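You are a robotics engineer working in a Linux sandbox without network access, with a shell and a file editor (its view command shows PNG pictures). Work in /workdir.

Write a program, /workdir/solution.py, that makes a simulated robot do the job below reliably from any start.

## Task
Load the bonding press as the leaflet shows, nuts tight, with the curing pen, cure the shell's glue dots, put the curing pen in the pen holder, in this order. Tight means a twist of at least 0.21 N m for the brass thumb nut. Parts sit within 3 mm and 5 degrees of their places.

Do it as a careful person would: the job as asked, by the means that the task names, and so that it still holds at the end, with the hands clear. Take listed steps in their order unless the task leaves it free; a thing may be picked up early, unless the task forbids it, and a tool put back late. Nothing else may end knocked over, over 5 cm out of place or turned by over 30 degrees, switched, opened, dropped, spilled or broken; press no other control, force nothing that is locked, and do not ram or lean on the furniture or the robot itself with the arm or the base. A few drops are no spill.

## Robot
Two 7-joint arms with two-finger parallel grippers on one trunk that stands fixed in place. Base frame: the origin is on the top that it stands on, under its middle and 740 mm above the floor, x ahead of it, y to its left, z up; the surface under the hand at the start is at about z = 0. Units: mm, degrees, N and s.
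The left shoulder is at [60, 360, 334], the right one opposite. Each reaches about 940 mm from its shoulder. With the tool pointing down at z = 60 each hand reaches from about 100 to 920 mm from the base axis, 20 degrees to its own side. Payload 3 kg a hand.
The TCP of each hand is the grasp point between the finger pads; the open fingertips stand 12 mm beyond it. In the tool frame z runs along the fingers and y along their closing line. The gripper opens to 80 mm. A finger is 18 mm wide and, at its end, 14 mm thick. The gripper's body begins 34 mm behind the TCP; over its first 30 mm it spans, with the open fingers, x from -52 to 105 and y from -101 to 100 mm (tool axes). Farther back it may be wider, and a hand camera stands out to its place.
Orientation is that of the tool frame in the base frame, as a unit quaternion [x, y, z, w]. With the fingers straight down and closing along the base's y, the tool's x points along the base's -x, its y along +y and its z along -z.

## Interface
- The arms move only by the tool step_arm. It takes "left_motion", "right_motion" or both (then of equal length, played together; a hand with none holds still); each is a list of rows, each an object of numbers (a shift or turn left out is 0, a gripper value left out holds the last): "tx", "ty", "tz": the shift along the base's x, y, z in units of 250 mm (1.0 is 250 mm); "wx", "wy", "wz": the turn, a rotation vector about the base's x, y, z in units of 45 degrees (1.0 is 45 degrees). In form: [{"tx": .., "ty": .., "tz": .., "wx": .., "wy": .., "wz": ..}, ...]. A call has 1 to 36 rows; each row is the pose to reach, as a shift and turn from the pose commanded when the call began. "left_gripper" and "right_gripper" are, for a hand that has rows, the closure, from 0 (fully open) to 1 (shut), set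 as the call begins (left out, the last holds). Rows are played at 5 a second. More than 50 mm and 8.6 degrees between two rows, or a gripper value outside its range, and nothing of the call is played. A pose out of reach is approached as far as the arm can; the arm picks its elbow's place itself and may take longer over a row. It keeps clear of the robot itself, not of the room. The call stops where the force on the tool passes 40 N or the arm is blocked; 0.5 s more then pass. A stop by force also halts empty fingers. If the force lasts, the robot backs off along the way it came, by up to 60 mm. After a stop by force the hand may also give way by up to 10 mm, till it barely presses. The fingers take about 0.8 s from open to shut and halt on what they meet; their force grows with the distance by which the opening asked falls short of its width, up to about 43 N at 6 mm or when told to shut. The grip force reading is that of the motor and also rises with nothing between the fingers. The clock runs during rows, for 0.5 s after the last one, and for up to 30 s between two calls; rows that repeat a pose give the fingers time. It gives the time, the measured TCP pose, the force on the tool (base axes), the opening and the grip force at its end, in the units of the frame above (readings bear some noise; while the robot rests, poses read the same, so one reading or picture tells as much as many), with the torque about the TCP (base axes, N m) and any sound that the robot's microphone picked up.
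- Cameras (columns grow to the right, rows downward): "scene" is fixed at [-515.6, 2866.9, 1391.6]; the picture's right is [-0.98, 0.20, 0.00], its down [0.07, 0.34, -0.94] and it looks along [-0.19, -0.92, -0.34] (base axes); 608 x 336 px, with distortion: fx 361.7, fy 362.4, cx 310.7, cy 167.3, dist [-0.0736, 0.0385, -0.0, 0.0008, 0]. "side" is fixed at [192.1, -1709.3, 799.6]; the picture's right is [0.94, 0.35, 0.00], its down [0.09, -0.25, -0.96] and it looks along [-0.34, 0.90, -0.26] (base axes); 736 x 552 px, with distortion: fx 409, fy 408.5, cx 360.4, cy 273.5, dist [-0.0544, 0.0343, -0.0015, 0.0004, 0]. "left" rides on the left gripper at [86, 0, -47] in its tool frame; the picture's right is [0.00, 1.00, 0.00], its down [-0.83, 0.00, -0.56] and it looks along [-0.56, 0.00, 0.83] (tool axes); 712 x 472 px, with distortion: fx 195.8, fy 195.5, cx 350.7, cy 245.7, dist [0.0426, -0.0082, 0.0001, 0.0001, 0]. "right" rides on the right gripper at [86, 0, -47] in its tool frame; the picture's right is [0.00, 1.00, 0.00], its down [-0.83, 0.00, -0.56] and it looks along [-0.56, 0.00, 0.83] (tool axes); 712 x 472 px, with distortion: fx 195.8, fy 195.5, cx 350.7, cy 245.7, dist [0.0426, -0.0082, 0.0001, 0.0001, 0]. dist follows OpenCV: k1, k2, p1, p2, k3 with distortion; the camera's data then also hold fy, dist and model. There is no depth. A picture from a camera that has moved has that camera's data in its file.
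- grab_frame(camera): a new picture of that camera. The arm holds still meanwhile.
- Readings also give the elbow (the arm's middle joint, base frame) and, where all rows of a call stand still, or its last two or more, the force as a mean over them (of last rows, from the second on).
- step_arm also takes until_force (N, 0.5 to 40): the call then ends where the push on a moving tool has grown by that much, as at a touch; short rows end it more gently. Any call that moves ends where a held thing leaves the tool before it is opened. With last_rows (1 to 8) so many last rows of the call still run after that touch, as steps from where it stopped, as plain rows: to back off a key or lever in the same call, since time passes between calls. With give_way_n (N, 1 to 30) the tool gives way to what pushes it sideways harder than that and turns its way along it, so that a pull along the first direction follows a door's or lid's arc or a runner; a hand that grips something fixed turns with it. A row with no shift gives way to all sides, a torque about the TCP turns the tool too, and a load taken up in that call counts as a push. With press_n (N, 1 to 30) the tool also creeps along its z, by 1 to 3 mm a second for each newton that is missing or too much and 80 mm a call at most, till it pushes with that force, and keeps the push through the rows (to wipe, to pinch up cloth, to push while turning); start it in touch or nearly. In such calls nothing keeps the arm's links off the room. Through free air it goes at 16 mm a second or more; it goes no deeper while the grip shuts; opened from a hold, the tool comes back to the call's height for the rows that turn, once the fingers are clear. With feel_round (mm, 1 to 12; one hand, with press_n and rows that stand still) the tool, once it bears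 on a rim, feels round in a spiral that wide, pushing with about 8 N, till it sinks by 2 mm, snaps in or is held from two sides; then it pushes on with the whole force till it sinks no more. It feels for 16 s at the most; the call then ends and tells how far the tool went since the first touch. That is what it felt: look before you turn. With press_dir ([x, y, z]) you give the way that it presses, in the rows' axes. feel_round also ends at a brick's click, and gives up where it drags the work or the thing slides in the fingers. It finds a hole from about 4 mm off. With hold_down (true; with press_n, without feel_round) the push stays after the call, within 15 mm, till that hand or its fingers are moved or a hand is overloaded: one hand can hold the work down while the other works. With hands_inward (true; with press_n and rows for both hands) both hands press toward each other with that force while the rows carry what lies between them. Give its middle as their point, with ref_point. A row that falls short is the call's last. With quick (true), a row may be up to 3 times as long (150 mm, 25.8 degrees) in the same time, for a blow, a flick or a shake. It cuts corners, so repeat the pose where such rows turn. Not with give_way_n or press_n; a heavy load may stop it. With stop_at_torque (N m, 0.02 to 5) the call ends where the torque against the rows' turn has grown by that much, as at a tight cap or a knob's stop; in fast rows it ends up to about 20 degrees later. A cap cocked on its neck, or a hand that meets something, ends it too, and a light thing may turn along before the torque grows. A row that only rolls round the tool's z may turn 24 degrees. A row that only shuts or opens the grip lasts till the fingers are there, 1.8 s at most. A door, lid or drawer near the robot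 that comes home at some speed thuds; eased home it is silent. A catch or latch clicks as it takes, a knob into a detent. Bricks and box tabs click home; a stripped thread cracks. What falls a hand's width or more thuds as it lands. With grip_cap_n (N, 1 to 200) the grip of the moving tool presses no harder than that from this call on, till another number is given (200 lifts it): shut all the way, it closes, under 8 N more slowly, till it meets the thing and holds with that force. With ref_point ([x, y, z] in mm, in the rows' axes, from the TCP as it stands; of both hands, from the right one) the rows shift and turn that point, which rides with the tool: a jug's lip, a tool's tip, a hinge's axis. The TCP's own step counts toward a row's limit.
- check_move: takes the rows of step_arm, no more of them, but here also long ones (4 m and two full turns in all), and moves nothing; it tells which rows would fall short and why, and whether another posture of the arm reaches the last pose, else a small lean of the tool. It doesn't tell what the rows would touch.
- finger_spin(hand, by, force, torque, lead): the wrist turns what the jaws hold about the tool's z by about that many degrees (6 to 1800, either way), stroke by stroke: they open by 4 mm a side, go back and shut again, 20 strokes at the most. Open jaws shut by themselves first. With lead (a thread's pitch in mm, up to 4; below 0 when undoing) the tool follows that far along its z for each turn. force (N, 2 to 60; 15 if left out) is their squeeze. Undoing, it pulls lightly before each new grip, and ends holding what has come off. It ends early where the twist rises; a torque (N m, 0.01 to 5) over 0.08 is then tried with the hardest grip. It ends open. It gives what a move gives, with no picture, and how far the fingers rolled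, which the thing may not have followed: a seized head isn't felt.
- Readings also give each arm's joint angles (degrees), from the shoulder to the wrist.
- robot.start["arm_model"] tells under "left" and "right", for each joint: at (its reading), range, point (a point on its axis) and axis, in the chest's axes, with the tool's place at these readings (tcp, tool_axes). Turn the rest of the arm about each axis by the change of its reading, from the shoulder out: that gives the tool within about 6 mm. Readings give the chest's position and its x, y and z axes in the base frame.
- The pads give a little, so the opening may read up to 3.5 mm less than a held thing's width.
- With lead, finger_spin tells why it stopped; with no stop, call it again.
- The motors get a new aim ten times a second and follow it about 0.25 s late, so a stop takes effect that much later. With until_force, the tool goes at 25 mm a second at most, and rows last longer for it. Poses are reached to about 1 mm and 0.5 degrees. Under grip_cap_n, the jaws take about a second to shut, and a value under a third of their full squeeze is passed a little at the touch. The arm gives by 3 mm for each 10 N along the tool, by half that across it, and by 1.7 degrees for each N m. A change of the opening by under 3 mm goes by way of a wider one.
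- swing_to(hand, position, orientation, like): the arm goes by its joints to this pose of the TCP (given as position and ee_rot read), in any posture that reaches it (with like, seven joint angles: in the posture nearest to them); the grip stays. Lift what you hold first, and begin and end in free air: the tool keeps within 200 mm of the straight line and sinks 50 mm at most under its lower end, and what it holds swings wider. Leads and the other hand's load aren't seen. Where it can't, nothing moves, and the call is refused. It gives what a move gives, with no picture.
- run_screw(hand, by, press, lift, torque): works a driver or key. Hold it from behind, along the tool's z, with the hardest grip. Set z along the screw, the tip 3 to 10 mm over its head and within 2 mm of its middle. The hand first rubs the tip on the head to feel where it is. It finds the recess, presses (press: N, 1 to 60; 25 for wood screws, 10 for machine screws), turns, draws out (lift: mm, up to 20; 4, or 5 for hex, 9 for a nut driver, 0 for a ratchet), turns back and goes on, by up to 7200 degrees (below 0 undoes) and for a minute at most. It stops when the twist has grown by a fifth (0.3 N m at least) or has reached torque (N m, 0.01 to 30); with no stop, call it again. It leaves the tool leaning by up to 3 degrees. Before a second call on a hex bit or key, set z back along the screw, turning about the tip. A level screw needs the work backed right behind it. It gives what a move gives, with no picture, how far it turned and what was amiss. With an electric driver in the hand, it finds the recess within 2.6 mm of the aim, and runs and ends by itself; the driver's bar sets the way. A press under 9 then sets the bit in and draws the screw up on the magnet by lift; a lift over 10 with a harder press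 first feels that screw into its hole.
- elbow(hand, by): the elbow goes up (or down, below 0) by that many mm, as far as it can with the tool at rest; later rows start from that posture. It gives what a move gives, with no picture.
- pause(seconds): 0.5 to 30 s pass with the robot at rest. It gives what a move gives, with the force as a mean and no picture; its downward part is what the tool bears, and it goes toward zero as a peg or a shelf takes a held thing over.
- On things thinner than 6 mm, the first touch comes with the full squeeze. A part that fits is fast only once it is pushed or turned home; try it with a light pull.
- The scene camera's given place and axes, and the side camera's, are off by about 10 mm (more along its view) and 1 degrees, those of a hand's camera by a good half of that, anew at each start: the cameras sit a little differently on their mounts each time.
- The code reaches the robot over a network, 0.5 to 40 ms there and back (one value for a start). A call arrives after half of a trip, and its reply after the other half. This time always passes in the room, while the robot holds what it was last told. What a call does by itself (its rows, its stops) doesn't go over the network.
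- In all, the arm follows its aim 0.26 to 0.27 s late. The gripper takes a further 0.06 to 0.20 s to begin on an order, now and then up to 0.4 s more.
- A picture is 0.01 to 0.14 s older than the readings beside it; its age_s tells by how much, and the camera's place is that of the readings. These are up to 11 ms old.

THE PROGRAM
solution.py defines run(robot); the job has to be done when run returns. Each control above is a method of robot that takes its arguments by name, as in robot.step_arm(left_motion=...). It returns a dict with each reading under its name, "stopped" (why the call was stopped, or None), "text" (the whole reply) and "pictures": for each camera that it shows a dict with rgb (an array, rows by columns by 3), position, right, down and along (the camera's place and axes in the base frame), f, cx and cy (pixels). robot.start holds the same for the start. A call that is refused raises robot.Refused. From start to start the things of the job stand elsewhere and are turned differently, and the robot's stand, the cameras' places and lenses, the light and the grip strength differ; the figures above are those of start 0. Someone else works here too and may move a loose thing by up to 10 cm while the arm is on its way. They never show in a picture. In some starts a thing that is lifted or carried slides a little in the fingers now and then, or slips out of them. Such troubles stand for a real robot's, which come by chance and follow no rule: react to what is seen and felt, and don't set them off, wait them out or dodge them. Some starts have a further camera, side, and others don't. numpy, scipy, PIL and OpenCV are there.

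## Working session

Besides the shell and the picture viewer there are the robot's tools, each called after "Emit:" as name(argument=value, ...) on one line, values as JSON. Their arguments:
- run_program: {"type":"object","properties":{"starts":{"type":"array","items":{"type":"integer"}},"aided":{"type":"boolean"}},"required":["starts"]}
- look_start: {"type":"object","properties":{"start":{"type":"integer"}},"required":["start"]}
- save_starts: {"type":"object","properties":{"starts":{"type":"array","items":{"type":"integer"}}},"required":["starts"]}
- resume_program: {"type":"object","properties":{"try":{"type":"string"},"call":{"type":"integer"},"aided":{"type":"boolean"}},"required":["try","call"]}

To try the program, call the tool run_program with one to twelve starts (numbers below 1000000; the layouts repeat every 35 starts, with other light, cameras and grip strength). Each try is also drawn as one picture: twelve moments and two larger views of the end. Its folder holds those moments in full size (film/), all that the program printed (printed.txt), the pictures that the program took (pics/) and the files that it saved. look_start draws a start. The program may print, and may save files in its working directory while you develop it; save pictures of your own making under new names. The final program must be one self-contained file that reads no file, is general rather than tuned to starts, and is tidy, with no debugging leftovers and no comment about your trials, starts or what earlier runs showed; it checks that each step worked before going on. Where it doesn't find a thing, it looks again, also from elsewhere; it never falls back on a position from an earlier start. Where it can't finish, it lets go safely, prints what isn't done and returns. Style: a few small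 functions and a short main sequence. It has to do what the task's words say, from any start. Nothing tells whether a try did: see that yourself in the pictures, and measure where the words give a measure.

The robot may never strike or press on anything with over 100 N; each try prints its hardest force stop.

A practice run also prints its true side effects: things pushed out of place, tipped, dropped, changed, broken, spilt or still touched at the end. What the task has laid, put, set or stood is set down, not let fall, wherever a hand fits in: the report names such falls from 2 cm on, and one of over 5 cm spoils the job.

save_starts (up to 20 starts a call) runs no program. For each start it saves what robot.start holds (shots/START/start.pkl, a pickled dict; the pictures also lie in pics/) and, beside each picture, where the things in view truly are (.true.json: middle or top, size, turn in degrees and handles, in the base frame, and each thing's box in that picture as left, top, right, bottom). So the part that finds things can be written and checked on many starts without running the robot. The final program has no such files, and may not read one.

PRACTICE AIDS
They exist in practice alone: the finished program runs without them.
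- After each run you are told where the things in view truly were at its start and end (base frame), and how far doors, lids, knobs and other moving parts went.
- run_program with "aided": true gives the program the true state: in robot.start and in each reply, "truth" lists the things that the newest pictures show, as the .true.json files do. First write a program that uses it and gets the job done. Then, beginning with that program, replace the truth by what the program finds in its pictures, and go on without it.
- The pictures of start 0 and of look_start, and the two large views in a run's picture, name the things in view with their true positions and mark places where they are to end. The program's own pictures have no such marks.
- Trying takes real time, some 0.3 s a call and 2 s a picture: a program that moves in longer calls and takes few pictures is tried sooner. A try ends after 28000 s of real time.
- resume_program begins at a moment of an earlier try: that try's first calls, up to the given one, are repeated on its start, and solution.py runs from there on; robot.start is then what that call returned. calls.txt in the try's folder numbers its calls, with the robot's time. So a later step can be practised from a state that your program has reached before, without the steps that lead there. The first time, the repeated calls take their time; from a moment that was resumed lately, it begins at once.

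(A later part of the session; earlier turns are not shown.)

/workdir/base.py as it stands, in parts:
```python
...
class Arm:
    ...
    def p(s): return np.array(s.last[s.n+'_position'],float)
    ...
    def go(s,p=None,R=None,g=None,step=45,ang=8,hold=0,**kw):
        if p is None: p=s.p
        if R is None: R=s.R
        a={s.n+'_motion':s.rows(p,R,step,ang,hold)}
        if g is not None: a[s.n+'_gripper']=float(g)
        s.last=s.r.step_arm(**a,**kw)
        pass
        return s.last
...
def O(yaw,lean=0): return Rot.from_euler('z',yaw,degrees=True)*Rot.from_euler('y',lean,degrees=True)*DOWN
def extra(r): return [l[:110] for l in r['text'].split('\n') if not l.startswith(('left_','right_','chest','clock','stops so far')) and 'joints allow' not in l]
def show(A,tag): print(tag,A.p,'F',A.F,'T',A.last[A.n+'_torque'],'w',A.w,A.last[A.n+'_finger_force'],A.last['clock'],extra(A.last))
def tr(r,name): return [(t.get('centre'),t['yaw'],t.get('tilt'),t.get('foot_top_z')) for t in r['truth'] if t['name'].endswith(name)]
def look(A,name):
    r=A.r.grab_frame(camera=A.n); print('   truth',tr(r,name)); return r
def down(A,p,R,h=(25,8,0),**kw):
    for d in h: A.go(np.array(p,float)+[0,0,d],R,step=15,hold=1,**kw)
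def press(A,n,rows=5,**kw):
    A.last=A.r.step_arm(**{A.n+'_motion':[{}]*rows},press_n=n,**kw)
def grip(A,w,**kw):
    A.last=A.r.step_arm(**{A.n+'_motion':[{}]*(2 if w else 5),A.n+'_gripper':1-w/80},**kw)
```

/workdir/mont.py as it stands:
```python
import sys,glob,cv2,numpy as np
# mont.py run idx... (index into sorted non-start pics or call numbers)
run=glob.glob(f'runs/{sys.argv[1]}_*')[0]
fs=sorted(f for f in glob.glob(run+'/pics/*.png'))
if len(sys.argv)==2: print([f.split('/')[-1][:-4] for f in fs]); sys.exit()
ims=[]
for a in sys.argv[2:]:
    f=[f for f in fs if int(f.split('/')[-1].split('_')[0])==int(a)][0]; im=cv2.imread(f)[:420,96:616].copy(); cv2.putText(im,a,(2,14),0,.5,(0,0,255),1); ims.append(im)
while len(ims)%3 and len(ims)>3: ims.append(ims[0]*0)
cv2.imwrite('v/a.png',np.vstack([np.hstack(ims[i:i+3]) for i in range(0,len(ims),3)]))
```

Emit:
resume_program(try="runs/009_start0", call=107, aided=true)

```text
start 0: the program ran to its end; ended at 215 s after 65 calls; force stops 4, the hardest at 40 N; side effects: none; picture: runs/010_start0/film.png
truly, at the start (base frame, mm): locating pin middle [364.0, 172.0, 16.0], turned -74.0 degrees; locating pin middle [388.0, 208.0, 16.0], turned 126.0 degrees; locating pin middle [316.0, 431.0, 16.0], turned 7.0 degrees; grey cover shell middle [578.0, 338.0, 7.0], turned 129.0 degrees; green display middle [414.0, 86.0, 5.0], turned 92.0 degrees; cover glass middle [496.0, 326.0, 16.0], turned -93.0 degrees; black pressure plate middle [358.0, -160.0, 23.0], turned -83.0 degrees; brass thumb nut middle [442.0, -109.0, 7.0], turned 150.0 degrees; brass thumb nut middle [385.0, 15.0, 7.0], turned -2.0 degrees; curing pen middle [390.0, -320.0, 67.0], turned -90.0 degrees; pen holder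 top [390.0, -320.0, 6.0], turned -90.0 degrees; leaflet middle [637.0, 29.0, 133.0], turned -96.0 degrees
truly, at the end (base frame, mm): locating pin middle [312.0, 14.0, 70.0], turned -120.0 degrees; locating pin middle [238.0, 86.0, 70.0], turned -164.0 degrees; locating pin middle [238.0, 14.0, 70.0], turned -2.0 degrees; locating pin middle [312.0, 86.0, 70.0], turned 8.0 degrees; grey cover shell middle [276.0, 51.0, 71.0], turned 90.0 degrees; green display middle [418.0, 80.0, 5.0], turned 92.0 degrees; cover glass middle [274.0, 50.0, 79.0], turned -90.0 degrees; black pressure plate middle [358.0, -160.0, 23.0], turned -83.0 degrees; brass thumb nut middle [442.0, -109.0, 7.0], turned 150.0 degrees; brass thumb nut middle [385.0, 15.0, 7.0], turned -2.0 degrees; curing pen middle [390.0, -320.0, 67.0], turned -90.0 degrees; pen holder top [390.0, -320.0, 6.0], turned -90.0 degrees
40 N (the readings are from after the ']
   truth [([418.0, 80.0, 5.0], 92.0, 0, [0.0, 9.0])]
above [274.7  49.9  90.5] F [-0.3 -0.4 -0.6] T [0.02, 0.02, 0.0] w 23.9 0.2 158.3 []
   truth [([418.0, 80.0, 5.0], 92.0, 0, [0.0, 9.0])]
open [274.7  50.   90.4] F [ 0.8 -0.2  1.3] T [-0.01, 0.0, -0.01] w 33.8 0.0 159.5 []
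   truth [([418.0, 80.0, 5.0], 92.0, 0, [0.0, 9.0])]
touch [274.3  49.6  80.3] F [ 0.5 -0.4  0.1] T [0.0, -0.01, -0.02] w 0.4 33.3 163.7 []
   truth [([418.0, 80.0, 5.0], 92.0, 0, [0.0, 9.0])]
   truth [([494.0, 323.0, 10.0], -89.0, 16, [0.0, 20.0])]
at [494.5 323.9  15.5] F [0.5 0.6 0.6] T [-0.01, 0.01, 0.02] w 80.0 0.1 175.3 ['stopped in row 6 (left hand): the force on the tool changed by as much as was asked; the commanded pose now li']
   truth [([494.0, 323.0, 10.0], -89.0, 16, [0.0, 20.0])]
gripped [497.9 323.9  26.4] F [-1.2 -1.8 22.9] T [-0.11, -0.82, -0.03] w 28.3 43.1 182.4 []
   truth [([510.0, 323.0, 14.0], -91.0, 26, [0.0, 29.0])]
lifted [499.8 323.7  44.9] F [ 2.1  0.7 16.7] T [0.07, -0.62, -0.01] w 12.9 43.0 183.6 ['stopped in row 2 (left hand): the force on the tool passed its limit at 40 N (the readings are from after the ']
   truth [([513.0, 323.0, 23.0], -90.0, 50, [0.0, 47.0])]
set [484. 482.  58.] F [ 0.3 -0.5  1.2] T [-0.05, 0.05, 0.02] w 3.0 42.9 186.8 ['stopped in row 3 (left hand): the force on the tool changed by as much as was asked; the commanded pose now li']
   truth [([485.0, 481.0, 29.0], -90.0, 87, [0.0, 58.0])]
   truth [([460.0, 481.0, 2.0], -91.0, 0, [0.0, 4.0])]
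   truth [([460.0, 481.0, 2.0], -91.0, 0, [0.0, 4.0])]
at [459.8 481.4  12.5] F [-0.6  0.4 -0.7] T [0.01, -0.02, 0.01] w 80.0 0.1 194.7 ['stopped in row 6 (left hand): the force on the tool passed its limit at 40 N (the readings are from after the ']
gripped [460.1 481.5  13.6] F [ 0.3 -0.9  3.6] T [-0.03, 0.02, 0.01] w 57.0 42.9 197.4 []
   truth [([460.0, 481.0, 157.0], -91.0, 0, [154.0, 159.0])]
above [275.5  49.3 103.2] F [ 0.   0.4 -1.4] T [0.03, -0.03, -0.01] w 57.0 42.7 204.9 []
   truth [([275.0, 49.0, 92.0], -90.0, 0, [90.0, 94.0])]
touch [274.2  49.8  90.6] F [0.2 0.5 0. ] T [-0.01, 0.04, -0.04] w 57.0 43.4 207.0 ['stopped in row 8 (left hand): the force on the tool changed by as much as was asked; the commanded pose now li']
   short by 0.0
   truth [([274.0, 50.0, 79.0], -90.0, 0, [77.0, 81.0])]
open [274.2  49.8  90.5] F [-0.6 -0.2  0.1] T [-0.02, 0.01, -0.04] w 66.0 0.0 208.2 []
   truth [([274.0, 50.0, 79.0], -90.0, 0, [77.0, 81.0])]
```

```bash
cd /workdir; head -14 runs/010_start0/printed.txt | cut -c1-200; python3 mont.py 010
```

```text
x [414.3  86.3 171.6] F [-0.7  0.6  0. ] T [-0.01, -0.02, 0.0] w 43.9 0.1 144.1 []
at [414.7  85.3  21.5] F [-2.7  1.2 12.6] T [-0.12, 0.09, 0.01] w 43.4 0.0 149.3 []
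   truth [([414.0, 85.0, 5.0], 92.0, 0, [0.0, 9.0])]
gripped [416.2  85.1  21.5] F [ 0.  -1.5  0.1] T [0.04, 0.0, 0.03] w 17.0 3.3 150.2 ['stopped in row 1 (left hand): the force on the tool passed its limit at 40 N (the readings are from after the ']
   truth [([418.0, 80.0, 5.0], 92.0, 0, [0.0, 9.0])]
above [274.7  49.9  90.5] F [-0.3 -0.4 -0.6] T [0.02, 0.02, 0.0] w 23.9 0.2 158.3 []
   truth [([418.0, 80.0, 5.0], 92.0, 0, [0.0, 9.0])]
open [274.7  50.   90.4] F [ 0.8 -0.2  1.3] T [-0.01, 0.0, -0.01] w 33.8 0.0 159.5 []
   truth [([418.0, 80.0, 5.0], 92.0, 0, [0.0, 9.0])]
touch [274.3  49.6  80.3] F [ 0.5 -0.4  0.1] T [0.0, -0.01, -0.02] w 0.4 33.3 163.7 []
   truth [([418.0, 80.0, 5.0], 92.0, 0, [0.0, 9.0])]
   truth [([494.0, 323.0, 10.0], -89.0, 16, [0.0, 20.0])]
at [494.5 323.9  15.5] F [0.5 0.6 0.6] T [-0.01, 0.01, 0.02] w 80.0 0.1 175.3 ['stopped in row 6 (left hand): the force on the tool changed by as much as was asked; the commanded pose now li']
   truth [([494.0, 323.0, 10.0], -89.0, 16, [0.0, 20.0])]
['140_left', '143_left', '149_left', '152_left', '156_left', '160_left', '167_left', '171_left', '173_left', '177_left', '179_left', '181_left', '190_left', '196_left', '198_left', '201_left']
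```

```bash
cd /workdir; python3 mont.py 010 160 167 171 173 190 196
```

```text
(no output)
```

View /workdir/v/a.png

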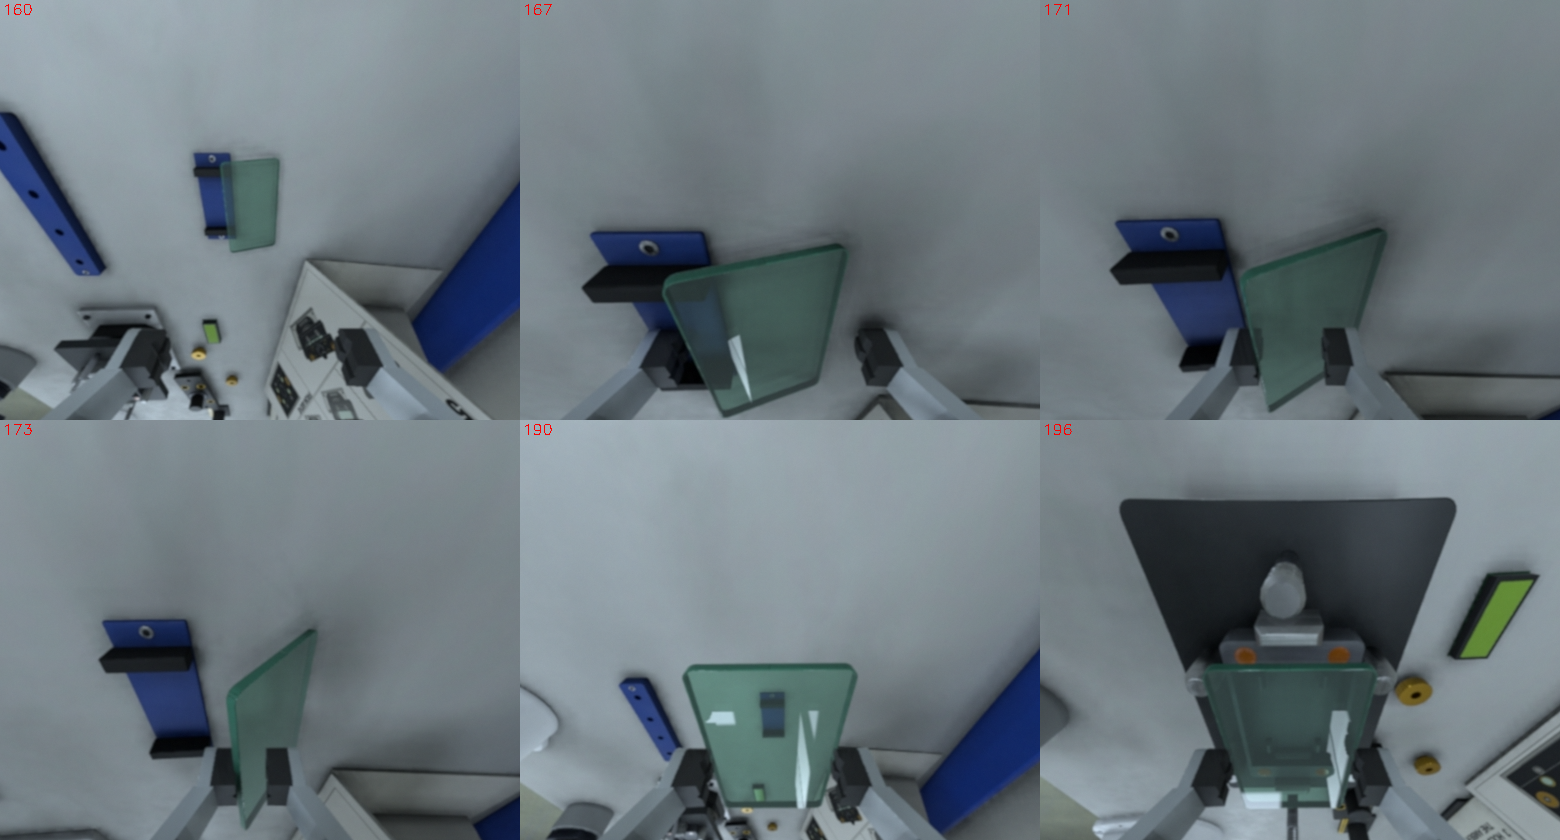

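```bash
cd /workdir; 
cat base.py > solution.py; cat >> solution.py <<'E'
C=np.array([274.6,49.8,64.])
def run(robot):
    L=Arm(robot,'left'); A=Arm(robot,'right')
    L.go([400,200,200],O(-45))
    A=L; name='display'; R=O(-178); 
    A.go([414,86,170],O(-100));A.go([414,86,170],R,g=0); down(A,[414,86,15],R,h=(50,20,8,0)); show(A,'at')
    grip(A,0); show(A,'gripped'); A.go([414,86,100],R); A.go([450,180,100],O(-90)); A.go([450,180,25],O(-90)); A.go([450,180,12],O(-90),step=2,until_force=3); show(A,'set'); grip(A,80); A.go([450,180,80],O(-90))
    c,yaw,_,_=tr(look(A,name),name)[0]; R=O(0); A.go([450,180,80],R,g=.45); down(A,[c[0],c[1],17],R,h=(20,8,0)); grip(A,0); show(A,'gripped'); A.go([c[0],c[1],170],R); look(A,name)
    R=O(-90); A.go([C[0],C[1],170],R); down(A,[C[0]+.7,C[1],90],R,h=(20,8,0)); show(A,'above'); look(A,name)
    grip(A,34); show(A,'open'); A.go([C[0],C[1],130],R,g=1); look(A,name)
    A.go([C[0],C[1],95],R); A.go([C[0],C[1],80],R,step=2,until_force=4); show(A,'touch'); look(A,name)
    A.go([C[0],C[1],170],R); A.go([400,250,200],O(-60),g=0)
    name='glass'; R=O(0); c=np.array([505,324,14.]);  A.go([505,324,170],R,g=.6); look(A,name); A.go([505,324,30],R); A.go([505,324,10],R,step=2,until_force=2); show(A,'at'); look(A,name)
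    A.go(A.p+[30,10,0],R,step=3,press_n=4); show(A,'drag'); look(A,name)
    A.go(A.p+[5,60,0],R,step=4,press_n=4); show(A,'drag'); look(A,name)
    A.go(A.p+[0,0,100],R,g=.6); r=look(A,name); c,yaw,_,_=tr(r,name)[0]
    R=O(yaw if yaw<0 else yaw-180); A.go([c[0],c[1],80],R,g=0); down(A,[c[0],c[1],13.3],R); show(A,'at'); grip(A,0); show(A,'gripped'); zt=A.p[2]
    A.go([c[0],c[1],170],R); look(A,name);  R=O(-90); A.go([400,150,170],R); A.go([C[0],C[1],170],R); t=np.array([C[0],C[1],77+zt]); down(A,t+[0,0,12],R,h=(10,0)); show(A,'above'); look(A,name)
    A.go(t-[0,0,3],R,step=2,until_force=4); show(A,'touch'); print('   short by',A.p[2]-t[2]); look(A,name)
    grip(A,66); show(A,'open'); A.go([t[0],t[1],170],R); look(A,name)
    L.go([400,250,200],O(0));  L.go([350,700,400],O(45))
E
```

```text
(no output)
```

Emit:
resume_program(try="runs/009_start0", call=107, aided=true)

```text
start 0: the program ran to its end; ended at 227 s after 65 calls; force stops 1, the hardest at 46 N; side effects: none; picture: runs/011_start0/film.png
truly, at the start (base frame, mm): locating pin middle [364.0, 172.0, 16.0], turned -74.0 degrees; locating pin middle [388.0, 208.0, 16.0], turned 126.0 degrees; locating pin middle [316.0, 431.0, 16.0], turned 7.0 degrees; grey cover shell middle [578.0, 338.0, 7.0], turned 129.0 degrees; green display middle [414.0, 86.0, 5.0], turned 92.0 degrees; cover glass middle [496.0, 326.0, 16.0], turned -93.0 degrees; black pressure plate middle [358.0, -160.0, 23.0], turned -83.0 degrees; brass thumb nut middle [442.0, -109.0, 7.0], turned 150.0 degrees; brass thumb nut middle [385.0, 15.0, 7.0], turned -2.0 degrees; curing pen middle [390.0, -320.0, 67.0], turned -90.0 degrees; pen holder top [390.0, -320.0, 6.0], turned -90.0 degrees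; leaflet middle [637.0, 29.0, 133.0], turned -96.0 degrees
truly, at the end (base frame, mm): locating pin middle [312.0, 14.0, 70.0], turned -120.0 degrees; locating pin middle [238.0, 86.0, 70.0], turned -164.0 degrees; locating pin middle [239.0, 14.0, 70.0], turned -2.0 degrees; locating pin middle [312.0, 86.0, 70.0], turned 8.0 degrees; grey cover shell middle [276.0, 49.0, 71.0], turned 90.0 degrees; green display middle [276.0, 49.0, 72.0], turned 90.0 degrees; cover glass middle [514.0, 370.0, 2.0], turned -90.0 degrees; black pressure plate middle [358.0, -160.0, 23.0], turned -83.0 degrees; brass thumb nut middle [442.0, -109.0, 7.0], turned 150.0 degrees; brass thumb nut middle [385.0, 15.0, 7.0], turned -2.0 degrees; curing pen middle [390.0, -320.0, 67.0], turned -90.0 degrees; pen holder top [390.0, -320.0, 6.0], turned -90.0 degrees
03, 0.01, -0.03] w 79.9 0.1 149.5 []
gripped [414.7  86.3  15.6] F [ 0.8  0.1 -0.2] T [-0.02, -0.01, -0.06] w 62.6 42.7 151.2 []
set [450.4 180.3  15.6] F [ 0.1  0.8 -0.6] T [-0.06, -0.06, 0.03] w 62.6 42.9 158.2 ['stopped in row 7 (left hand): the force on the tool changed by as much as was asked; the commanded pose now li']
   truth [([450.0, 179.0, 5.0], -180.0, 0, [0.0, 9.0])]
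gripped [449.1 179.4  17.3] F [ 0.2 -0.3  1.2] T [0.01, 0.03, 0.0] w 24.9 43.0 168.4 []
   truth [([453.0, 181.0, 154.0], 180.0, 1, [149.0, 160.0])]
above [275.9  49.5  90.8] F [-0.7  2.3  0.1] T [0.05, 0.01, -0.01] w 24.9 43.2 177.8 []
   truth [([276.0, 49.0, 75.0], 90.0, 1, [69.0, 80.0])]
open [276.   49.7  90.7] F [-0.2  0.9  0.2] T [0.03, 0.03, 0.01] w 33.6 0.1 179.0 []
   truth [([276.0, 49.0, 72.0], 90.0, 0, [67.0, 76.0])]
touch [274.5  48.9  88.2] F [-0.3  0.   0.2] T [-0.02, -0.01, 0.02] w 0.0 33.0 182.5 ['stopped in row 5 (left hand): the force on the tool changed by as much as was asked; the commanded pose now li']
   truth [([276.0, 49.0, 71.0], 90.0, 0, [67.0, 76.0])]
   truth [([494.0, 323.0, 10.0], -89.0, 16, [0.0, 20.0])]
at [505.5 324.5  23.7] F [-0.1 -0.3 -0.8] T [-0.03, -0.02, 0.01] w 32.5 0.0 190.5 ['stopped in row 5 (left hand): the force on the tool changed by as much as was asked; the commanded pose now li']
   truth [([493.0, 323.0, 10.0], -89.0, 16, [0.0, 20.0])]
drag [535.2 334.2  16.3] F [-1.5 -1.2  4.5] T [-0.07, 0.09, 0.01] w 32.5 0.0 193.3 []
   truth [([508.0, 326.0, 2.0], -90.0, 0, [0.0, 4.0])]
drag [540.3 394.2  16.1] F [-0.7 -1.6  3.3] T [-0.02, 0.01, 0.01] w 32.2 0.0 197.1 []
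   truth [([514.0, 370.0, 2.0], -90.0, 0, [0.0, 4.0])]
   truth [([514.0, 370.0, 2.0], -90.0, 0, [0.0, 4.0])]
at [514.5 370.1  25.1] F [-1.2  0.6  5.9] T [-0.05, 0.31, 0.06] w 79.8 0.3 204.7 ['stopped in row 2 (left hand): the force on the tool passed its limit at 46 N (the readings are from after the ']
gripped [514.  370.2  24.7] F [-0.9  0.  -0.5] T [0.02, 0.04, 0.01] w 0.0 29.8 206.8 []
   truth [([514.0, 370.0, 2.0], -90.0, 0, [0.0, 4.0])]
above [275.4  49.2 114.3] F [0.1 0.3 0.2] T [0.01, -0.02, 0.01] w 0.0 29.6 215.4 []
   truth [([514.0, 370.0, 2.0], -90.0, 0, [0.0, 4.0])]
touch [273.7  49.9  98.2] F [-0.6  1.  -0.7] T [-0.02, 0.02, -0.01] w 0.0 30.4 217.6 []
   short by -3.5
   truth [([514.0, 370.0, 2.0], -90.0, 0, [0.0, 4.0])]
open [273.7  49.9  98.2] F [-0.3 -0.3  0.1] T [0.0, 0.03, 0.0] w 66.4 0.0 219.2 []
   truth [([514.0, 370.0, 2.0], -90.0, 0, [0.0, 4.0])]
```

```bash
cd /workdir; head -14 runs/011_start0/printed.txt | cut -c1-160; tail -1 runs/011_start0/calls.txt;  python3 - <<'E'
import json
for s in range(35):
    for t in json.load(open(f'shots/{s}/pics/000_left.true.json'))['things']:
        if t['name']=='cover glass': print(s,t['tilt'],t['foot_top_z'],end='; ')
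E
```

```text
at [414.7  86.3  15.5] F [-1.2 -0.5  0.4] T [-0.03, 0.01, -0.03] w 79.9 0.1 149.5 []
gripped [414.7  86.3  15.6] F [ 0.8  0.1 -0.2] T [-0.02, -0.01, -0.06] w 62.6 42.7 151.2 []
set [450.4 180.3  15.6] F [ 0.1  0.8 -0.6] T [-0.06, -0.06, 0.03] w 62.6 42.9 158.2 ['stopped in row 7 (left hand): the force on the tool changed by as much as 
   truth [([450.0, 179.0, 5.0], -180.0, 0, [0.0, 9.0])]
gripped [449.1 179.4  17.3] F [ 0.2 -0.3  1.2] T [0.01, 0.03, 0.0] w 24.9 43.0 168.4 []
   truth [([453.0, 181.0, 154.0], 180.0, 1, [149.0, 160.0])]
above [275.9  49.5  90.8] F [-0.7  2.3  0.1] T [0.05, 0.01, -0.01] w 24.9 43.2 177.8 []
   truth [([276.0, 49.0, 75.0], 90.0, 1, [69.0, 80.0])]
open [276.   49.7  90.7] F [-0.2  0.9  0.2] T [0.03, 0.03, 0.01] w 33.6 0.1 179.0 []
   truth [([276.0, 49.0, 72.0], 90.0, 0, [67.0, 76.0])]
touch [274.5  48.9  88.2] F [-0.3  0.   0.2] T [-0.02, -0.01, 0.02] w 0.0 33.0 182.5 ['stopped in row 5 (left hand): the force on the tool changed by as much as
   truth [([276.0, 49.0, 71.0], 90.0, 0, [67.0, 76.0])]
   truth [([494.0, 323.0, 10.0], -89.0, 16, [0.0, 20.0])]
at [505.5 324.5  23.7] F [-0.1 -0.3 -0.8] T [-0.03, -0.02, 0.01] w 32.5 0.0 190.5 ['stopped in row 5 (left hand): the force on the tool changed by as much as wa
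172 227.1 s step_arm
0 1 [13.0, 18.0]; 1 0 [14.0, 18.0]; 2 0 [14.0, 18.0]; 3 0 [0.0, 4.0]; 4 0 [14.0, 18.0]; 5 0 [14.0, 18.0]; 6 11 [3.0, 27.0]; 7 15 [0.0, 31.0]; 8 17 [0.0, 21.0]; 9 12 [0.0, 29.0]; 10 0 [0.0, 4.0]; 11 12 [0.0, 25.0]; 12 0 [0.0, 4.0]; 13 0 [0.0, 4.0]; 14 0 [0.0, 4.0]; 15 19 [0.0, 22.0]; 16 18 [0.0, 28.0]; 17 0 [0.0, 4.0]; 18 10 [0.0, 23.0]; 19 18 [0.0, 32.0]; 20 2 [13.0, 19.0]; 21 0 [0.0, 4.0]; 22 18 [0.0, 22.0]; 23 0 [0.0, 4.0]; 24 0 [14.0, 18.0]; 25 0 [14.0, 18.0]; 26 0 [14.0, 18.0]; 27 3 [0.0, 7.0]; 28 0 [0.0, 4.0]; 29 0 [14.0, 18.0]; 30 0 [0.0, 4.0]; 31 3 [0.0, 7.0]; 32 0 [0.0, 4.0]; 33 0 [14.0, 18.0]; 34 22 [0.0, 29.0]; 
```

```bash
cd /workdir; grep -n -B1 -A1 " 19[78]\.[0-9] s" runs/011_start0/calls.txt | tr '\n' ';'
cat base.py > solution.py; cat >> solution.py <<'E'
C=np.array([275,50,64.])
def run(robot):
    L=Arm(robot,'left'); A=L; name='glass'; L.last=robot.pause(seconds=.5)
    R=O(0); A.go([514,370,40],R,g=.6); A.go([514,370,22],R); A.go([514,370,12],R,step=2,until_force=2); show(A,'at')
    A.go(A.p+[0,60,0],R,step=4,press_n=10); show(A,'drag'); look(A,name)
    A.go(A.p+[0,0,100],R,g=.6); r=look(A,name); c,yaw,_,_=tr(r,name)[0]
    R=O(yaw if yaw<0 else yaw-180); A.go([c[0],c[1],80],R,g=0); down(A,[c[0],c[1],13.3],R); show(A,'at'); grip(A,0); show(A,'gripped'); zt=A.p[2]
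    A.go([c[0],c[1],170],R); look(A,name);  R=O(-90); A.go([400,150,170],R); A.go([C[0],C[1],170],R); t=np.array([C[0],C[1],77+zt]); down(A,t+[0,0,12],R,h=(10,0)); show(A,'above'); look(A,name)
    A.go(t-[0,0,3],R,step=2,until_force=4); show(A,'touch'); print('   short by',A.p[2]-t[2]); look(A,name)
    grip(A,66); show(A,'open'); A.go([t[0],t[1],170],R); look(A,name)
    L.go([400,250,200],O(0));  L.go([350,700,400],O(45))
    A=Arm(robot,'right'); A.last=L.last; name='plate'; A.go([450,-300,300],O(0)); c,yaw,_,_=tr(look(A,name),name)[0]
    R=O(yaw+90); A.go([c[0],c[1],170],R,g=.3); down(A,[c[0],c[1],38],R); show(A,'at'); grip(A,0); show(A,'gripped'); look(A,name)
    A.go([c[0],c[1],190],R,hold=3); show(A,'lifted'); look(A,name); R=O(0); A.go([C[0],C[1],190],R); t=np.array([C[0],C[1],81+38]); down(A,t+[0,0,30],R,h=(10,0)); show(A,'above'); look(A,name)
    A.go(t-[0,0,3],R,step=2,until_force=5); show(A,'touch'); print('   short by',A.p[2]-t[2]); look(A,name)
    if A.p[2]-t[2]>3: press(A,10,feel_round=4); show(A,'felt'); look(A,name)
    grip(A,50); A.go([t[0],t[1],190],R); look(A,name)
    name='nut'
    for c,y,yaw in (((442,-109),-78,-40),):
        R=O(yaw); A.go([c[0],c[1],190],R,g=.4); down(A,[c[0],c[1],15],R); show(A,'at'); grip(A,0); show(A,'gripped'); zt=A.p[2]; A.go([c[0],c[1],190],R); look(A,name)
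        R=O(0); t=np.array([C[0],C[1]+y,111+zt]); A.go([t[0],t[1],190],R); down(A,t+[0,0,3],R); show(A,'above'); look(A,name)
        A.go(t-[0,0,8],R,step=2,until_force=4); show(A,'touch'); look(A,name)
E
```

```text
149-149 193.3 s grab_frame;150:150 197.1 s step_arm;151:151 197.1 s grab_frame;152:152 198.3 s step_arm;153:153 198.3 s grab_frame;154-154 201.3 s step_arm;
```

Emit:
resume_program(try="runs/011_start0", call=152, aided=true)

```text
start 0: the program ran to its end; ended at 284 s after 62 calls; force stops 0; side effects: bp nut is still touched; picture: runs/012_start0/film.png
truly, at the start (base frame, mm): locating pin middle [364.0, 172.0, 16.0], turned -74.0 degrees; locating pin middle [388.0, 208.0, 16.0], turned 126.0 degrees; locating pin middle [316.0, 431.0, 16.0], turned 7.0 degrees; grey cover shell middle [578.0, 338.0, 7.0], turned 129.0 degrees; green display middle [414.0, 86.0, 5.0], turned 92.0 degrees; cover glass middle [496.0, 326.0, 16.0], turned -93.0 degrees; black pressure plate middle [358.0, -160.0, 23.0], turned -83.0 degrees; brass thumb nut middle [442.0, -109.0, 7.0], turned 150.0 degrees; brass thumb nut middle [385.0, 15.0, 7.0], turned -2.0 degrees; curing pen middle [390.0, -320.0, 67.0], turned -90.0 degrees; pen holder top [390.0, -320.0, 6.0], turned -90.0 degrees; leaflet middle [637.0, 29.0, 133.0], turned -96.0 degrees
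truly, at the end (base frame, mm): locating pin middle [312.0, 14.0, 70.0], turned -120.0 degrees; locating pin middle [238.0, 86.0, 70.0], turned -164.0 degrees; locating pin middle [239.0, 14.0, 70.0], turned -2.0 degrees; locating pin middle [312.0, 86.0, 70.0], turned 15.0 degrees; grey cover shell middle [275.0, 50.0, 71.0], turned 91.0 degrees; green display middle [276.0, 42.0, 78.0], turned 92.0 degrees; cover glass middle [276.0, 50.0, 84.0], turned -88.0 degrees; black pressure plate middle [275.0, 51.0, 111.0], turned -90.0 degrees; brass thumb nut middle [275.0, -28.0, 116.0], turned -169.0 degrees; brass thumb nut middle [385.0, 15.0, 7.0], turned -2.0 degrees; curing pen middle [390.0, -320.0, 67.0], turned -90.0 degrees; pen holder top [390.0, -320.0, 6.0], turned -90.0 degrees; leaflet middle [637.0, 29.0, 133.0], turned -96.0 degrees
, 0, [89.0, 93.0])]
touch [276.   49.4  99.4] F [ 0.6 -0.4  1.9] T [-0.09, 0.0, -0.01] w 57.0 43.1 223.4 ['stopped in row 4 (left hand): the force on the tool changed by as much as was asked; the commanded pose now li']
   short by 9.300000000000011
   truth [([276.0, 50.0, 88.0], -90.0, 0, [86.0, 91.0])]
open [276.1  49.4  99.4] F [-0.5  0.3  0.2] T [0.0, 0.02, 0.01] w 66.1 0.0 224.6 []
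   truth [([275.0, 50.0, 84.0], -88.0, 6, [77.0, 92.0])]
   truth [([358.0, -160.0, 23.0], -83.0, 0, [0.0, 45.0])]
at [ 358.  -159.6   38.7] F [0.5 0.9 0.4] T [-0.02, 0.02, 0.0] w 56.0 0.2 240.0 []
gripped [ 358.1 -159.8   38.8] F [ 0.5 -1.3  0.3] T [-0.02, -0.02, 0.04] w 31.7 42.8 241.9 []
   truth [([357.0, -160.0, 23.0], -83.0, 0, [0.0, 45.0])]
lifted [ 356.9 -160.3  190.8] F [ 0.4  0.2 -4. ] T [-0.01, 0.01, -0.01] w 31.7 43.0 243.9 []
   truth [([356.0, -160.0, 174.0], -84.0, 0, [152.0, 197.0])]
above [274.3  50.  148.8] F [ 0.3  0.  -3.7] T [-0.01, -0.04, -0.02] w 31.7 42.8 248.0 []
   truth [([274.0, 50.0, 132.0], -90.0, 0, [110.0, 155.0])]
touch [275.7  50.1 128.8] F [ 0.1  0.1 -2. ] T [-0.06, -0.02, 0.0] w 31.7 43.3 251.2 ['stopped in row 13 (right hand): the force on the tool changed by as much as was asked; the commanded pose now ']
   short by 9.800000000000011
   truth [([275.0, 50.0, 112.0], -90.0, 0, [90.0, 135.0])]
felt [276.2  51.4 126.9] F [-0.9  0.  -1.2] T [-0.08, 0.01, -0.02] w 31.7 42.5 265.1 ['the right tool went since the first touch: [1.2, 1.3, -1.0]', 'stopped in row 5 (right hand): it sank and bears again, or is held from two sides; the commanded pose is now t']
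   truth [([276.0, 51.0, 111.0], -90.0, 2, [85.0, 137.0])]
   truth [([275.0, 51.0, 109.0], -90.0, 6, [77.0, 141.0])]
at [ 441.9 -109.4   15.5] F [0.6 1.  0.4] T [-0.01, -0.04, -0.02] w 47.8 0.1 273.9 []
gripped [ 441.9 -109.4   15.5] F [-0.1  0.1  0.9] T [-0.04, 0.0, -0.02] w 26.9 43.1 275.9 []
   truth [([440.0, -109.0, 179.0], 151.0, 0, [172.0, 187.0]), ([385.0, 15.0, 7.0], -2.0, 0, [0.0, 14.0])]
above [274.4 -27.7 129.4] F [ 0.5  0.2 -0.3] T [0.02, -0.02, 0.01] w 26.9 42.1 282.2 []
   truth [([274.0, -28.0, 121.0], -169.0, 0, [114.0, 128.0]), ([385.0, 15.0, 7.0], -2.0, 0, [0.0, 14.0])]
touch [275.8 -27.8 124. ] F [-0.9  0.2  1.5] T [-0.02, 0.0, 0.01] w 26.5 43.0 284.0 ['stopped in row 6 (right hand): the force on the tool changed by as much as was asked; the commanded pose now l']
   truth [([275.0, -28.0, 115.0], -169.0, 0, [108.0, 122.0]), ([385.0, 15.0, 7.0], -2.0, 0, [0.0, 14.0])]
```

```bash
cd /workdir; head -12 runs/012_start0/printed.txt | cut -c1-130; tail -1 runs/012_start0/calls.txt; python3 mont.py 012
```

```text
at [514.4 369.8  16.2] F [1.4 0.  0.2] T [-0.04, -0.02, -0.03] w 32.2 0.4 201.6 ['stopped in row 5 (left hand): the force on the t
drag [515.3 429.1  16.3] F [-0.1 -1.9  9.9] T [-0.02, 0.0, 0.04] w 32.2 0.0 205.2 []
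   truth [([511.0, 424.0, 2.0], -90.0, 0, [0.0, 4.0])]
   truth [([510.0, 424.0, 2.0], -90.0, 0, [0.0, 4.0])]
at [508.9 423.6  13.1] F [-0.1  0.2 -0.9] T [-0.01, 0.01, 0.06] w 80.0 0.0 212.8 []
gripped [508.8 423.6  13.1] F [-0.4 -0.6 -0.2] T [0.05, 0.0, -0.02] w 57.0 42.7 214.7 []
   truth [([513.0, 425.0, 161.0], -90.0, 0, [159.0, 163.0])]
above [275.4  50.7 101.6] F [-0.1 -0.1 -0.6] T [0.0, -0.03, 0.0] w 57.0 42.6 222.0 []
   truth [([275.0, 51.0, 91.0], -90.0, 0, [89.0, 93.0])]
touch [276.   49.4  99.4] F [ 0.6 -0.4  1.9] T [-0.09, 0.0, -0.01] w 57.0 43.1 223.4 ['stopped in row 4 (left hand): the force on 
   short by 9.300000000000011
   truth [([276.0, 50.0, 88.0], -90.0, 0, [86.0, 91.0])]
214 284.1 s grab_frame
['190_left', '192_left', '200_left', '206_left', '208_left', '211_left', '216_right', '222_right', '224_right', '229_right', '231_right', '234_right', '237_right', '244_right', '250_right', '252_right']
```

```bash
cd /workdir; python3 mont.py 012 200 206 211 229 237 250; cat runs/012_start0/pics/211_left.json | cut -c1-100; ls runs/012_start0 runs/012_start0/film
```

```text
{"position": [274.3, 134.2, 218.1], "right": [1.0, -0.0032, -0.0017], "down": [-0.0017, -0.8291, 0.5
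runs/012_start0:
calls.txt
film
film.png
pics
printed.txt
solution.py

runs/012_start0/film:
00_137s.png
01_144s.png
02_160s.png
03_170s.png
04_179s.png
05_189s.png
06_211s.png
07_222s.png
08_234s.png
09_247s.png
10_280s.png
11_284s.png
```

View /workdir/v/a.png

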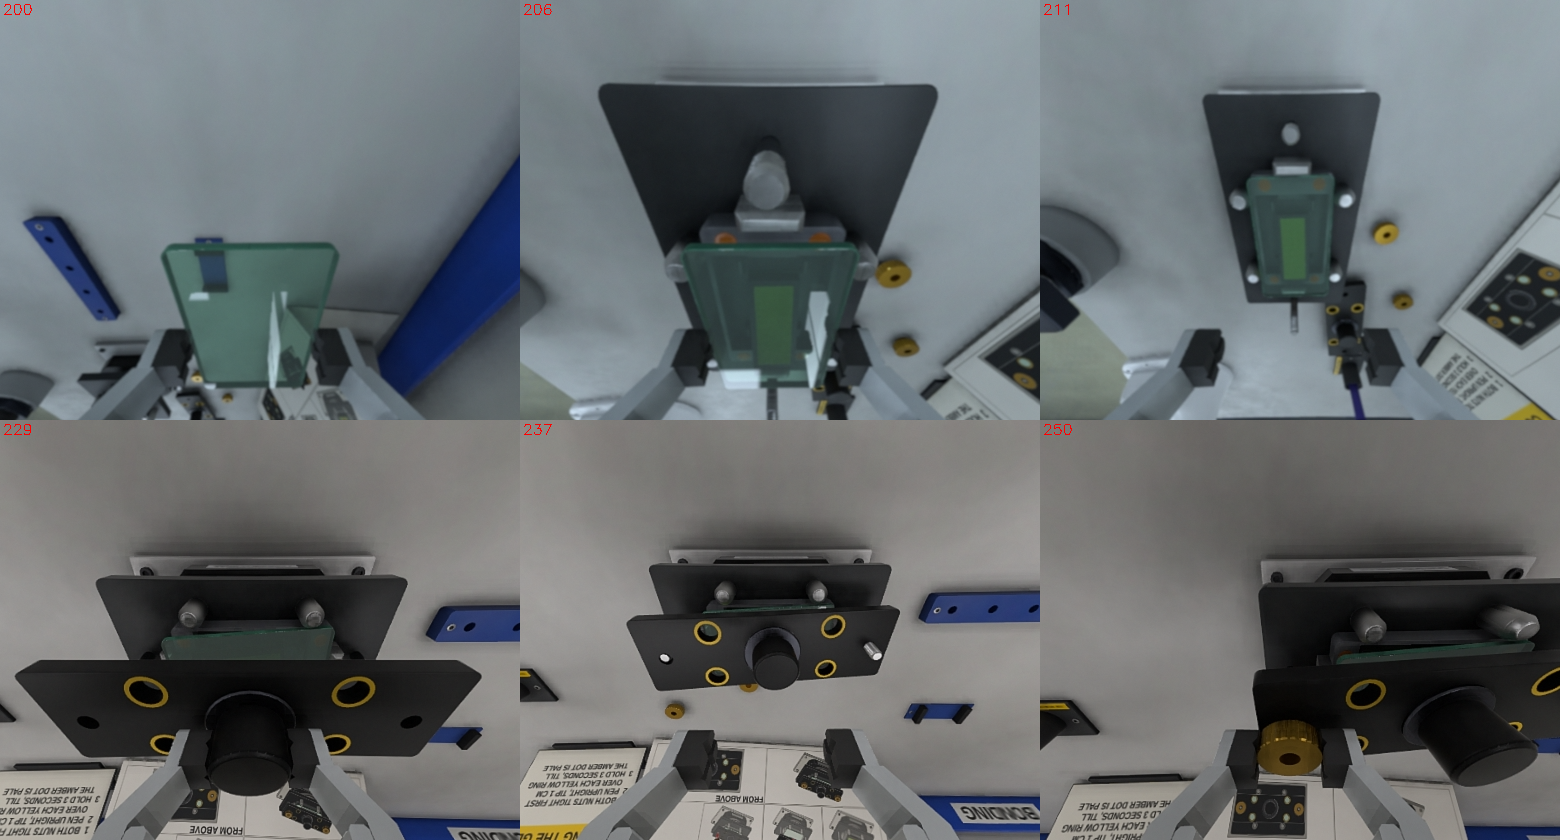

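```bash
cd /workdir; 
cat base.py > solution.py; cat >> solution.py <<'E'
C=np.array([275,50,64.])
def run(robot):
    L=Arm(robot,'left')
    L.go([400,200,200],O(-45))
    A=L; name='display'; R=O(-178); 
    A.go([414,86,170],O(-100));A.go([414,86,170],R,g=0); down(A,[414,86,15],R,h=(50,20,8,0))
    grip(A,0); A.go([414,86,100],R); A.go([450,180,100],O(-90)); A.go([450,180,25],O(-90)); A.go([450,180,12],O(-90),step=2,until_force=3); grip(A,80); A.go([450,180,80],O(-90))
    c,yaw,_,_=tr(look(A,name),name)[0]; R=O(0); A.go([450,180,80],R,g=.45); down(A,[c[0],c[1],14.5],R,h=(20,8,0)); grip(A,0); show(A,'gripped'); look(A,name); A.go([c[0],c[1],170],R,hold=3); show(A,'up'); look(A,name)
    R=O(-90); A.go([C[0],C[1],170],R); down(A,[C[0],C[1],90.5],R,h=(20,8,0)); show(A,'above'); look(A,name)
    grip(A,34); A.go([C[0],C[1],170],R,g=1); look(A,name)
    A.go([400,250,200],O(-60),g=0)
    name='glass'; R=O(0); A.go([505,324,170],R,g=.6); A.go([505,324,30],R); A.go([505,324,10],R,step=2,until_force=2)
    A.go(A.p+[30,10,0],R,step=3,press_n=8); look(A,name)
    A.go(A.p+[5,100,0],R,step=4,press_n=10); show(A,'drag'); 
    A.go(A.p+[0,0,100],R,g=.6); r=look(A,name); c,yaw,_,_=tr(r,name)[0]
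    R=O(yaw if yaw<0 else yaw-180); A.go([c[0],c[1],80],R,g=0); down(A,[c[0],c[1],13.3],R); grip(A,0); show(A,'gripped'); zt=A.p[2]
    A.go([c[0],c[1],170],R); R=O(-90); A.go([400,150,170],R); A.go([C[0],C[1],170],R); t=np.array([C[0],C[1],77+zt]); down(A,t+[0,0,12],R,h=(10,0)); show(A,'above'); look(A,name)
    A.go(t-[0,0,3],R,step=2,until_force=4); print('   short by',A.p[2]-t[2])
    grip(A,66); A.go([t[0],t[1],170],R); look(A,name)
    L.go([400,250,200],O(0));  L.go([350,700,400],O(45))
    A=Arm(robot,'right'); A.last=L.last; name='plate'; A.go([450,-300,300],O(0)); c,yaw,_,_=tr(look(A,name),name)[0]
    R=O(yaw+90); A.go([c[0],c[1],170],R,g=.3); down(A,[c[0],c[1],38],R); grip(A,0)
    A.go([c[0],c[1],190],R,hold=3); R=O(0); A.go([C[0],C[1],190],R); t=np.array([C[0],C[1],81+38]); down(A,t+[0,0,30],R,h=(10,0))
    A.go(t-[0,0,3],R,step=2,until_force=5); print('   short by',A.p[2]-t[2]); look(A,name)
    if A.p[2]-t[2]>3: press(A,10,feel_round=4); show(A,'felt'); look(A,name)
    grip(A,50); A.go([t[0],t[1],190],R); look(A,name)
    name='nut'
    for c,y,yaw in (((442,-109),-78,-40),):
        R=O(yaw); A.go([c[0],c[1],190],R,g=.4); down(A,[c[0],c[1],16],R); grip(A,0); zt=A.p[2]; A.go([c[0],c[1],190],R)
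        R=O(0); t=np.array([C[0],C[1]+y,111+zt]); A.go([t[0],t[1],190],R); down(A,t+[0,0,3],R); show(A,'above'); look(A,name)
        A.go(t-[0,0,8],R,step=2,until_force=4); show(A,'touch'); look(A,name)
        for k in range(5):
            A.last=robot.finger_spin(hand='right',by=720,lead=1.5,torque=.3); print(A.last['text'][-700:] if k==0 else ''); show(A,'spin'); print(extra(A.last),{k:v for k,v in A.last.items() if not k.startswith(('left','right_','chest','text','truth'))}); look(A,name)
E
```

```text
(no output)
```

Emit:
resume_program(try="runs/009_start0", call=107, aided=true)

```text
start 0: the program ran to its end; ended at 520 s after 98 calls; force stops 1, the hardest at 40 N; side effects: none; picture: runs/013_start0/film.png
truly, at the start (base frame, mm): locating pin middle [364.0, 172.0, 16.0], turned -74.0 degrees; locating pin middle [388.0, 208.0, 16.0], turned 126.0 degrees; locating pin middle [316.0, 431.0, 16.0], turned 7.0 degrees; grey cover shell middle [578.0, 338.0, 7.0], turned 129.0 degrees; green display middle [414.0, 86.0, 5.0], turned 92.0 degrees; cover glass middle [496.0, 326.0, 16.0], turned -93.0 degrees; black pressure plate middle [358.0, -160.0, 23.0], turned -83.0 degrees; brass thumb nut middle [442.0, -109.0, 7.0], turned 150.0 degrees; brass thumb nut middle [385.0, 15.0, 7.0], turned -2.0 degrees; curing pen middle [390.0, -320.0, 67.0], turned -90.0 degrees; pen holder top [390.0, -320.0, 6.0], turned -90.0 degrees; leaflet middle [637.0, 29.0, 133.0], turned -96.0 degrees
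truly, at the end (base frame, mm): locating pin middle [312.0, 14.0, 70.0], turned -120.0 degrees; locating pin middle [238.0, 86.0, 70.0], turned -164.0 degrees; locating pin middle [238.0, 14.0, 70.0], turned -2.0 degrees; locating pin middle [312.0, 86.0, 70.0], turned 8.0 degrees; grey cover shell middle [276.0, 51.0, 71.0], turned 90.0 degrees; green display middle [276.0, 50.0, 72.0], turned 91.0 degrees; cover glass middle [274.0, 51.0, 79.0], turned -90.0 degrees; black pressure plate middle [275.0, 49.0, 107.0], turned -90.0 degrees; brass thumb nut middle [275.0, -28.0, 102.0], turned -123.0 degrees; brass thumb nut middle [385.0, 15.0, 7.0], turned -2.0 degrees; curing pen middle [390.0, -320.0, 67.0], turned -90.0 degrees; pen holder top [390.0, -320.0, 6.0], turned -90.0 degrees; leaflet middle [637.0, 29.0, 133.0], turned -96.0 degrees
 0.03]
right_grip_width: 41.8
right_finger_force: 0.0
right_joint angles: [26.4, 0.4, 30.6, 157.2, -0.8, 22.5, 58.7]
right_elbow: [108.3, -292.8, 647.7]
chest position: [0.2, -0.2, 334.1]
chest axes: [[1.0, 0.0, 0.0], [0.0, 1.0, 0.0], [0.0, 0.0, 1.0]]
stops so far: 2, the hardest at 40 N
fingers rolled: 720.0
strokes: 5
spin [274.6 -27.9 119.1] F [-0.2  0.6 -0.5] T [0.01, 0.03, 0.03] w 41.8 0.0 312.5 ['fingers rolled: 720.0', 'strokes: 5']
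['fingers rolled: 720.0', 'strokes: 5'] {'stopped': None, 'clock': 312.5, 'stops so far': '2, the hardest at 40 N', 'fingers rolled': 720.0, 'strokes': 5, 'pictures': {}}
   truth [([275.0, -28.0, 111.0], -166.0, 0, [104.0, 118.0]), ([385.0, 15.0, 7.0], -2.0, 0, [0.0, 14.0])]

spin [274.8 -27.9 116.1] F [ 0.6 -0.7 -0.5] T [-0.02, 0.0, 0.01] w 41.8 0.1 365.4 ['fingers rolled: 720.0', 'strokes: 5']
['fingers rolled: 720.0', 'strokes: 5'] {'stopped': None, 'clock': 365.4, 'stops so far': '2, the hardest at 40 N', 'fingers rolled': 720.0, 'strokes': 5, 'pictures': {}}
   truth [([275.0, -28.0, 108.0], -167.0, 0, [101.0, 115.0]), ([385.0, 15.0, 7.0], -2.0, 0, [0.0, 14.0])]

spin [275.2 -27.8 113.5] F [-0.3 -0.2  0.2] T [-0.01, -0.01, 0.02] w 41.8 0.0 417.9 ['fingers rolled: 720.0', 'strokes: 5']
['fingers rolled: 720.0', 'strokes: 5'] {'stopped': None, 'clock': 417.9, 'stops so far': '2, the hardest at 40 N', 'fingers rolled': 720.0, 'strokes': 5, 'pictures': {}}
   truth [([275.0, -28.0, 106.0], -168.0, 0, [99.0, 113.0]), ([385.0, 15.0, 7.0], -2.0, 0, [0.0, 14.0])]

spin [274.8 -27.7 111. ] F [-0.1  0.2  1.3] T [0.05, -0.02, -0.01] w 41.8 0.0 470.4 ['fingers rolled: 720.0', 'strokes: 5']
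['fingers rolled: 720.0', 'strokes: 5'] {'stopped': None, 'clock': 470.4, 'stops so far': '2, the hardest at 40 N', 'fingers rolled': 720.0, 'strokes': 5, 'pictures': {}}
   truth [([275.0, -28.0, 103.0], -169.0, 0, [96.0, 110.0]), ([385.0, 15.0, 7.0], -2.0, 0, [0.0, 14.0])]

spin [275.1 -27.8 111.3] F [ 0.  -0.2 -0.2] T [0.02, -0.01, 0.01] w 42.1 0.1 520.4 ['fingers rolled: 437.0', 'strokes: 5', 'stopped: the twist at the wrist rose to the torque asked for']
['fingers rolled: 437.0', 'strokes: 5', 'stopped: the twist at the wrist rose to the torque asked for'] {'stopped': 'the twist at the wrist rose to the torque asked for', 'clock': 520.4, 'stops so far': '2, the hardest at 40 N', 'fingers rolled': 437.0, 'strokes': 5, 'pictures': {}}
   truth [([275.0, -28.0, 102.0], -123.0, 0, [95.0, 109.0]), ([385.0, 15.0, 7.0], -2.0, 0, [0.0, 14.0])]
```

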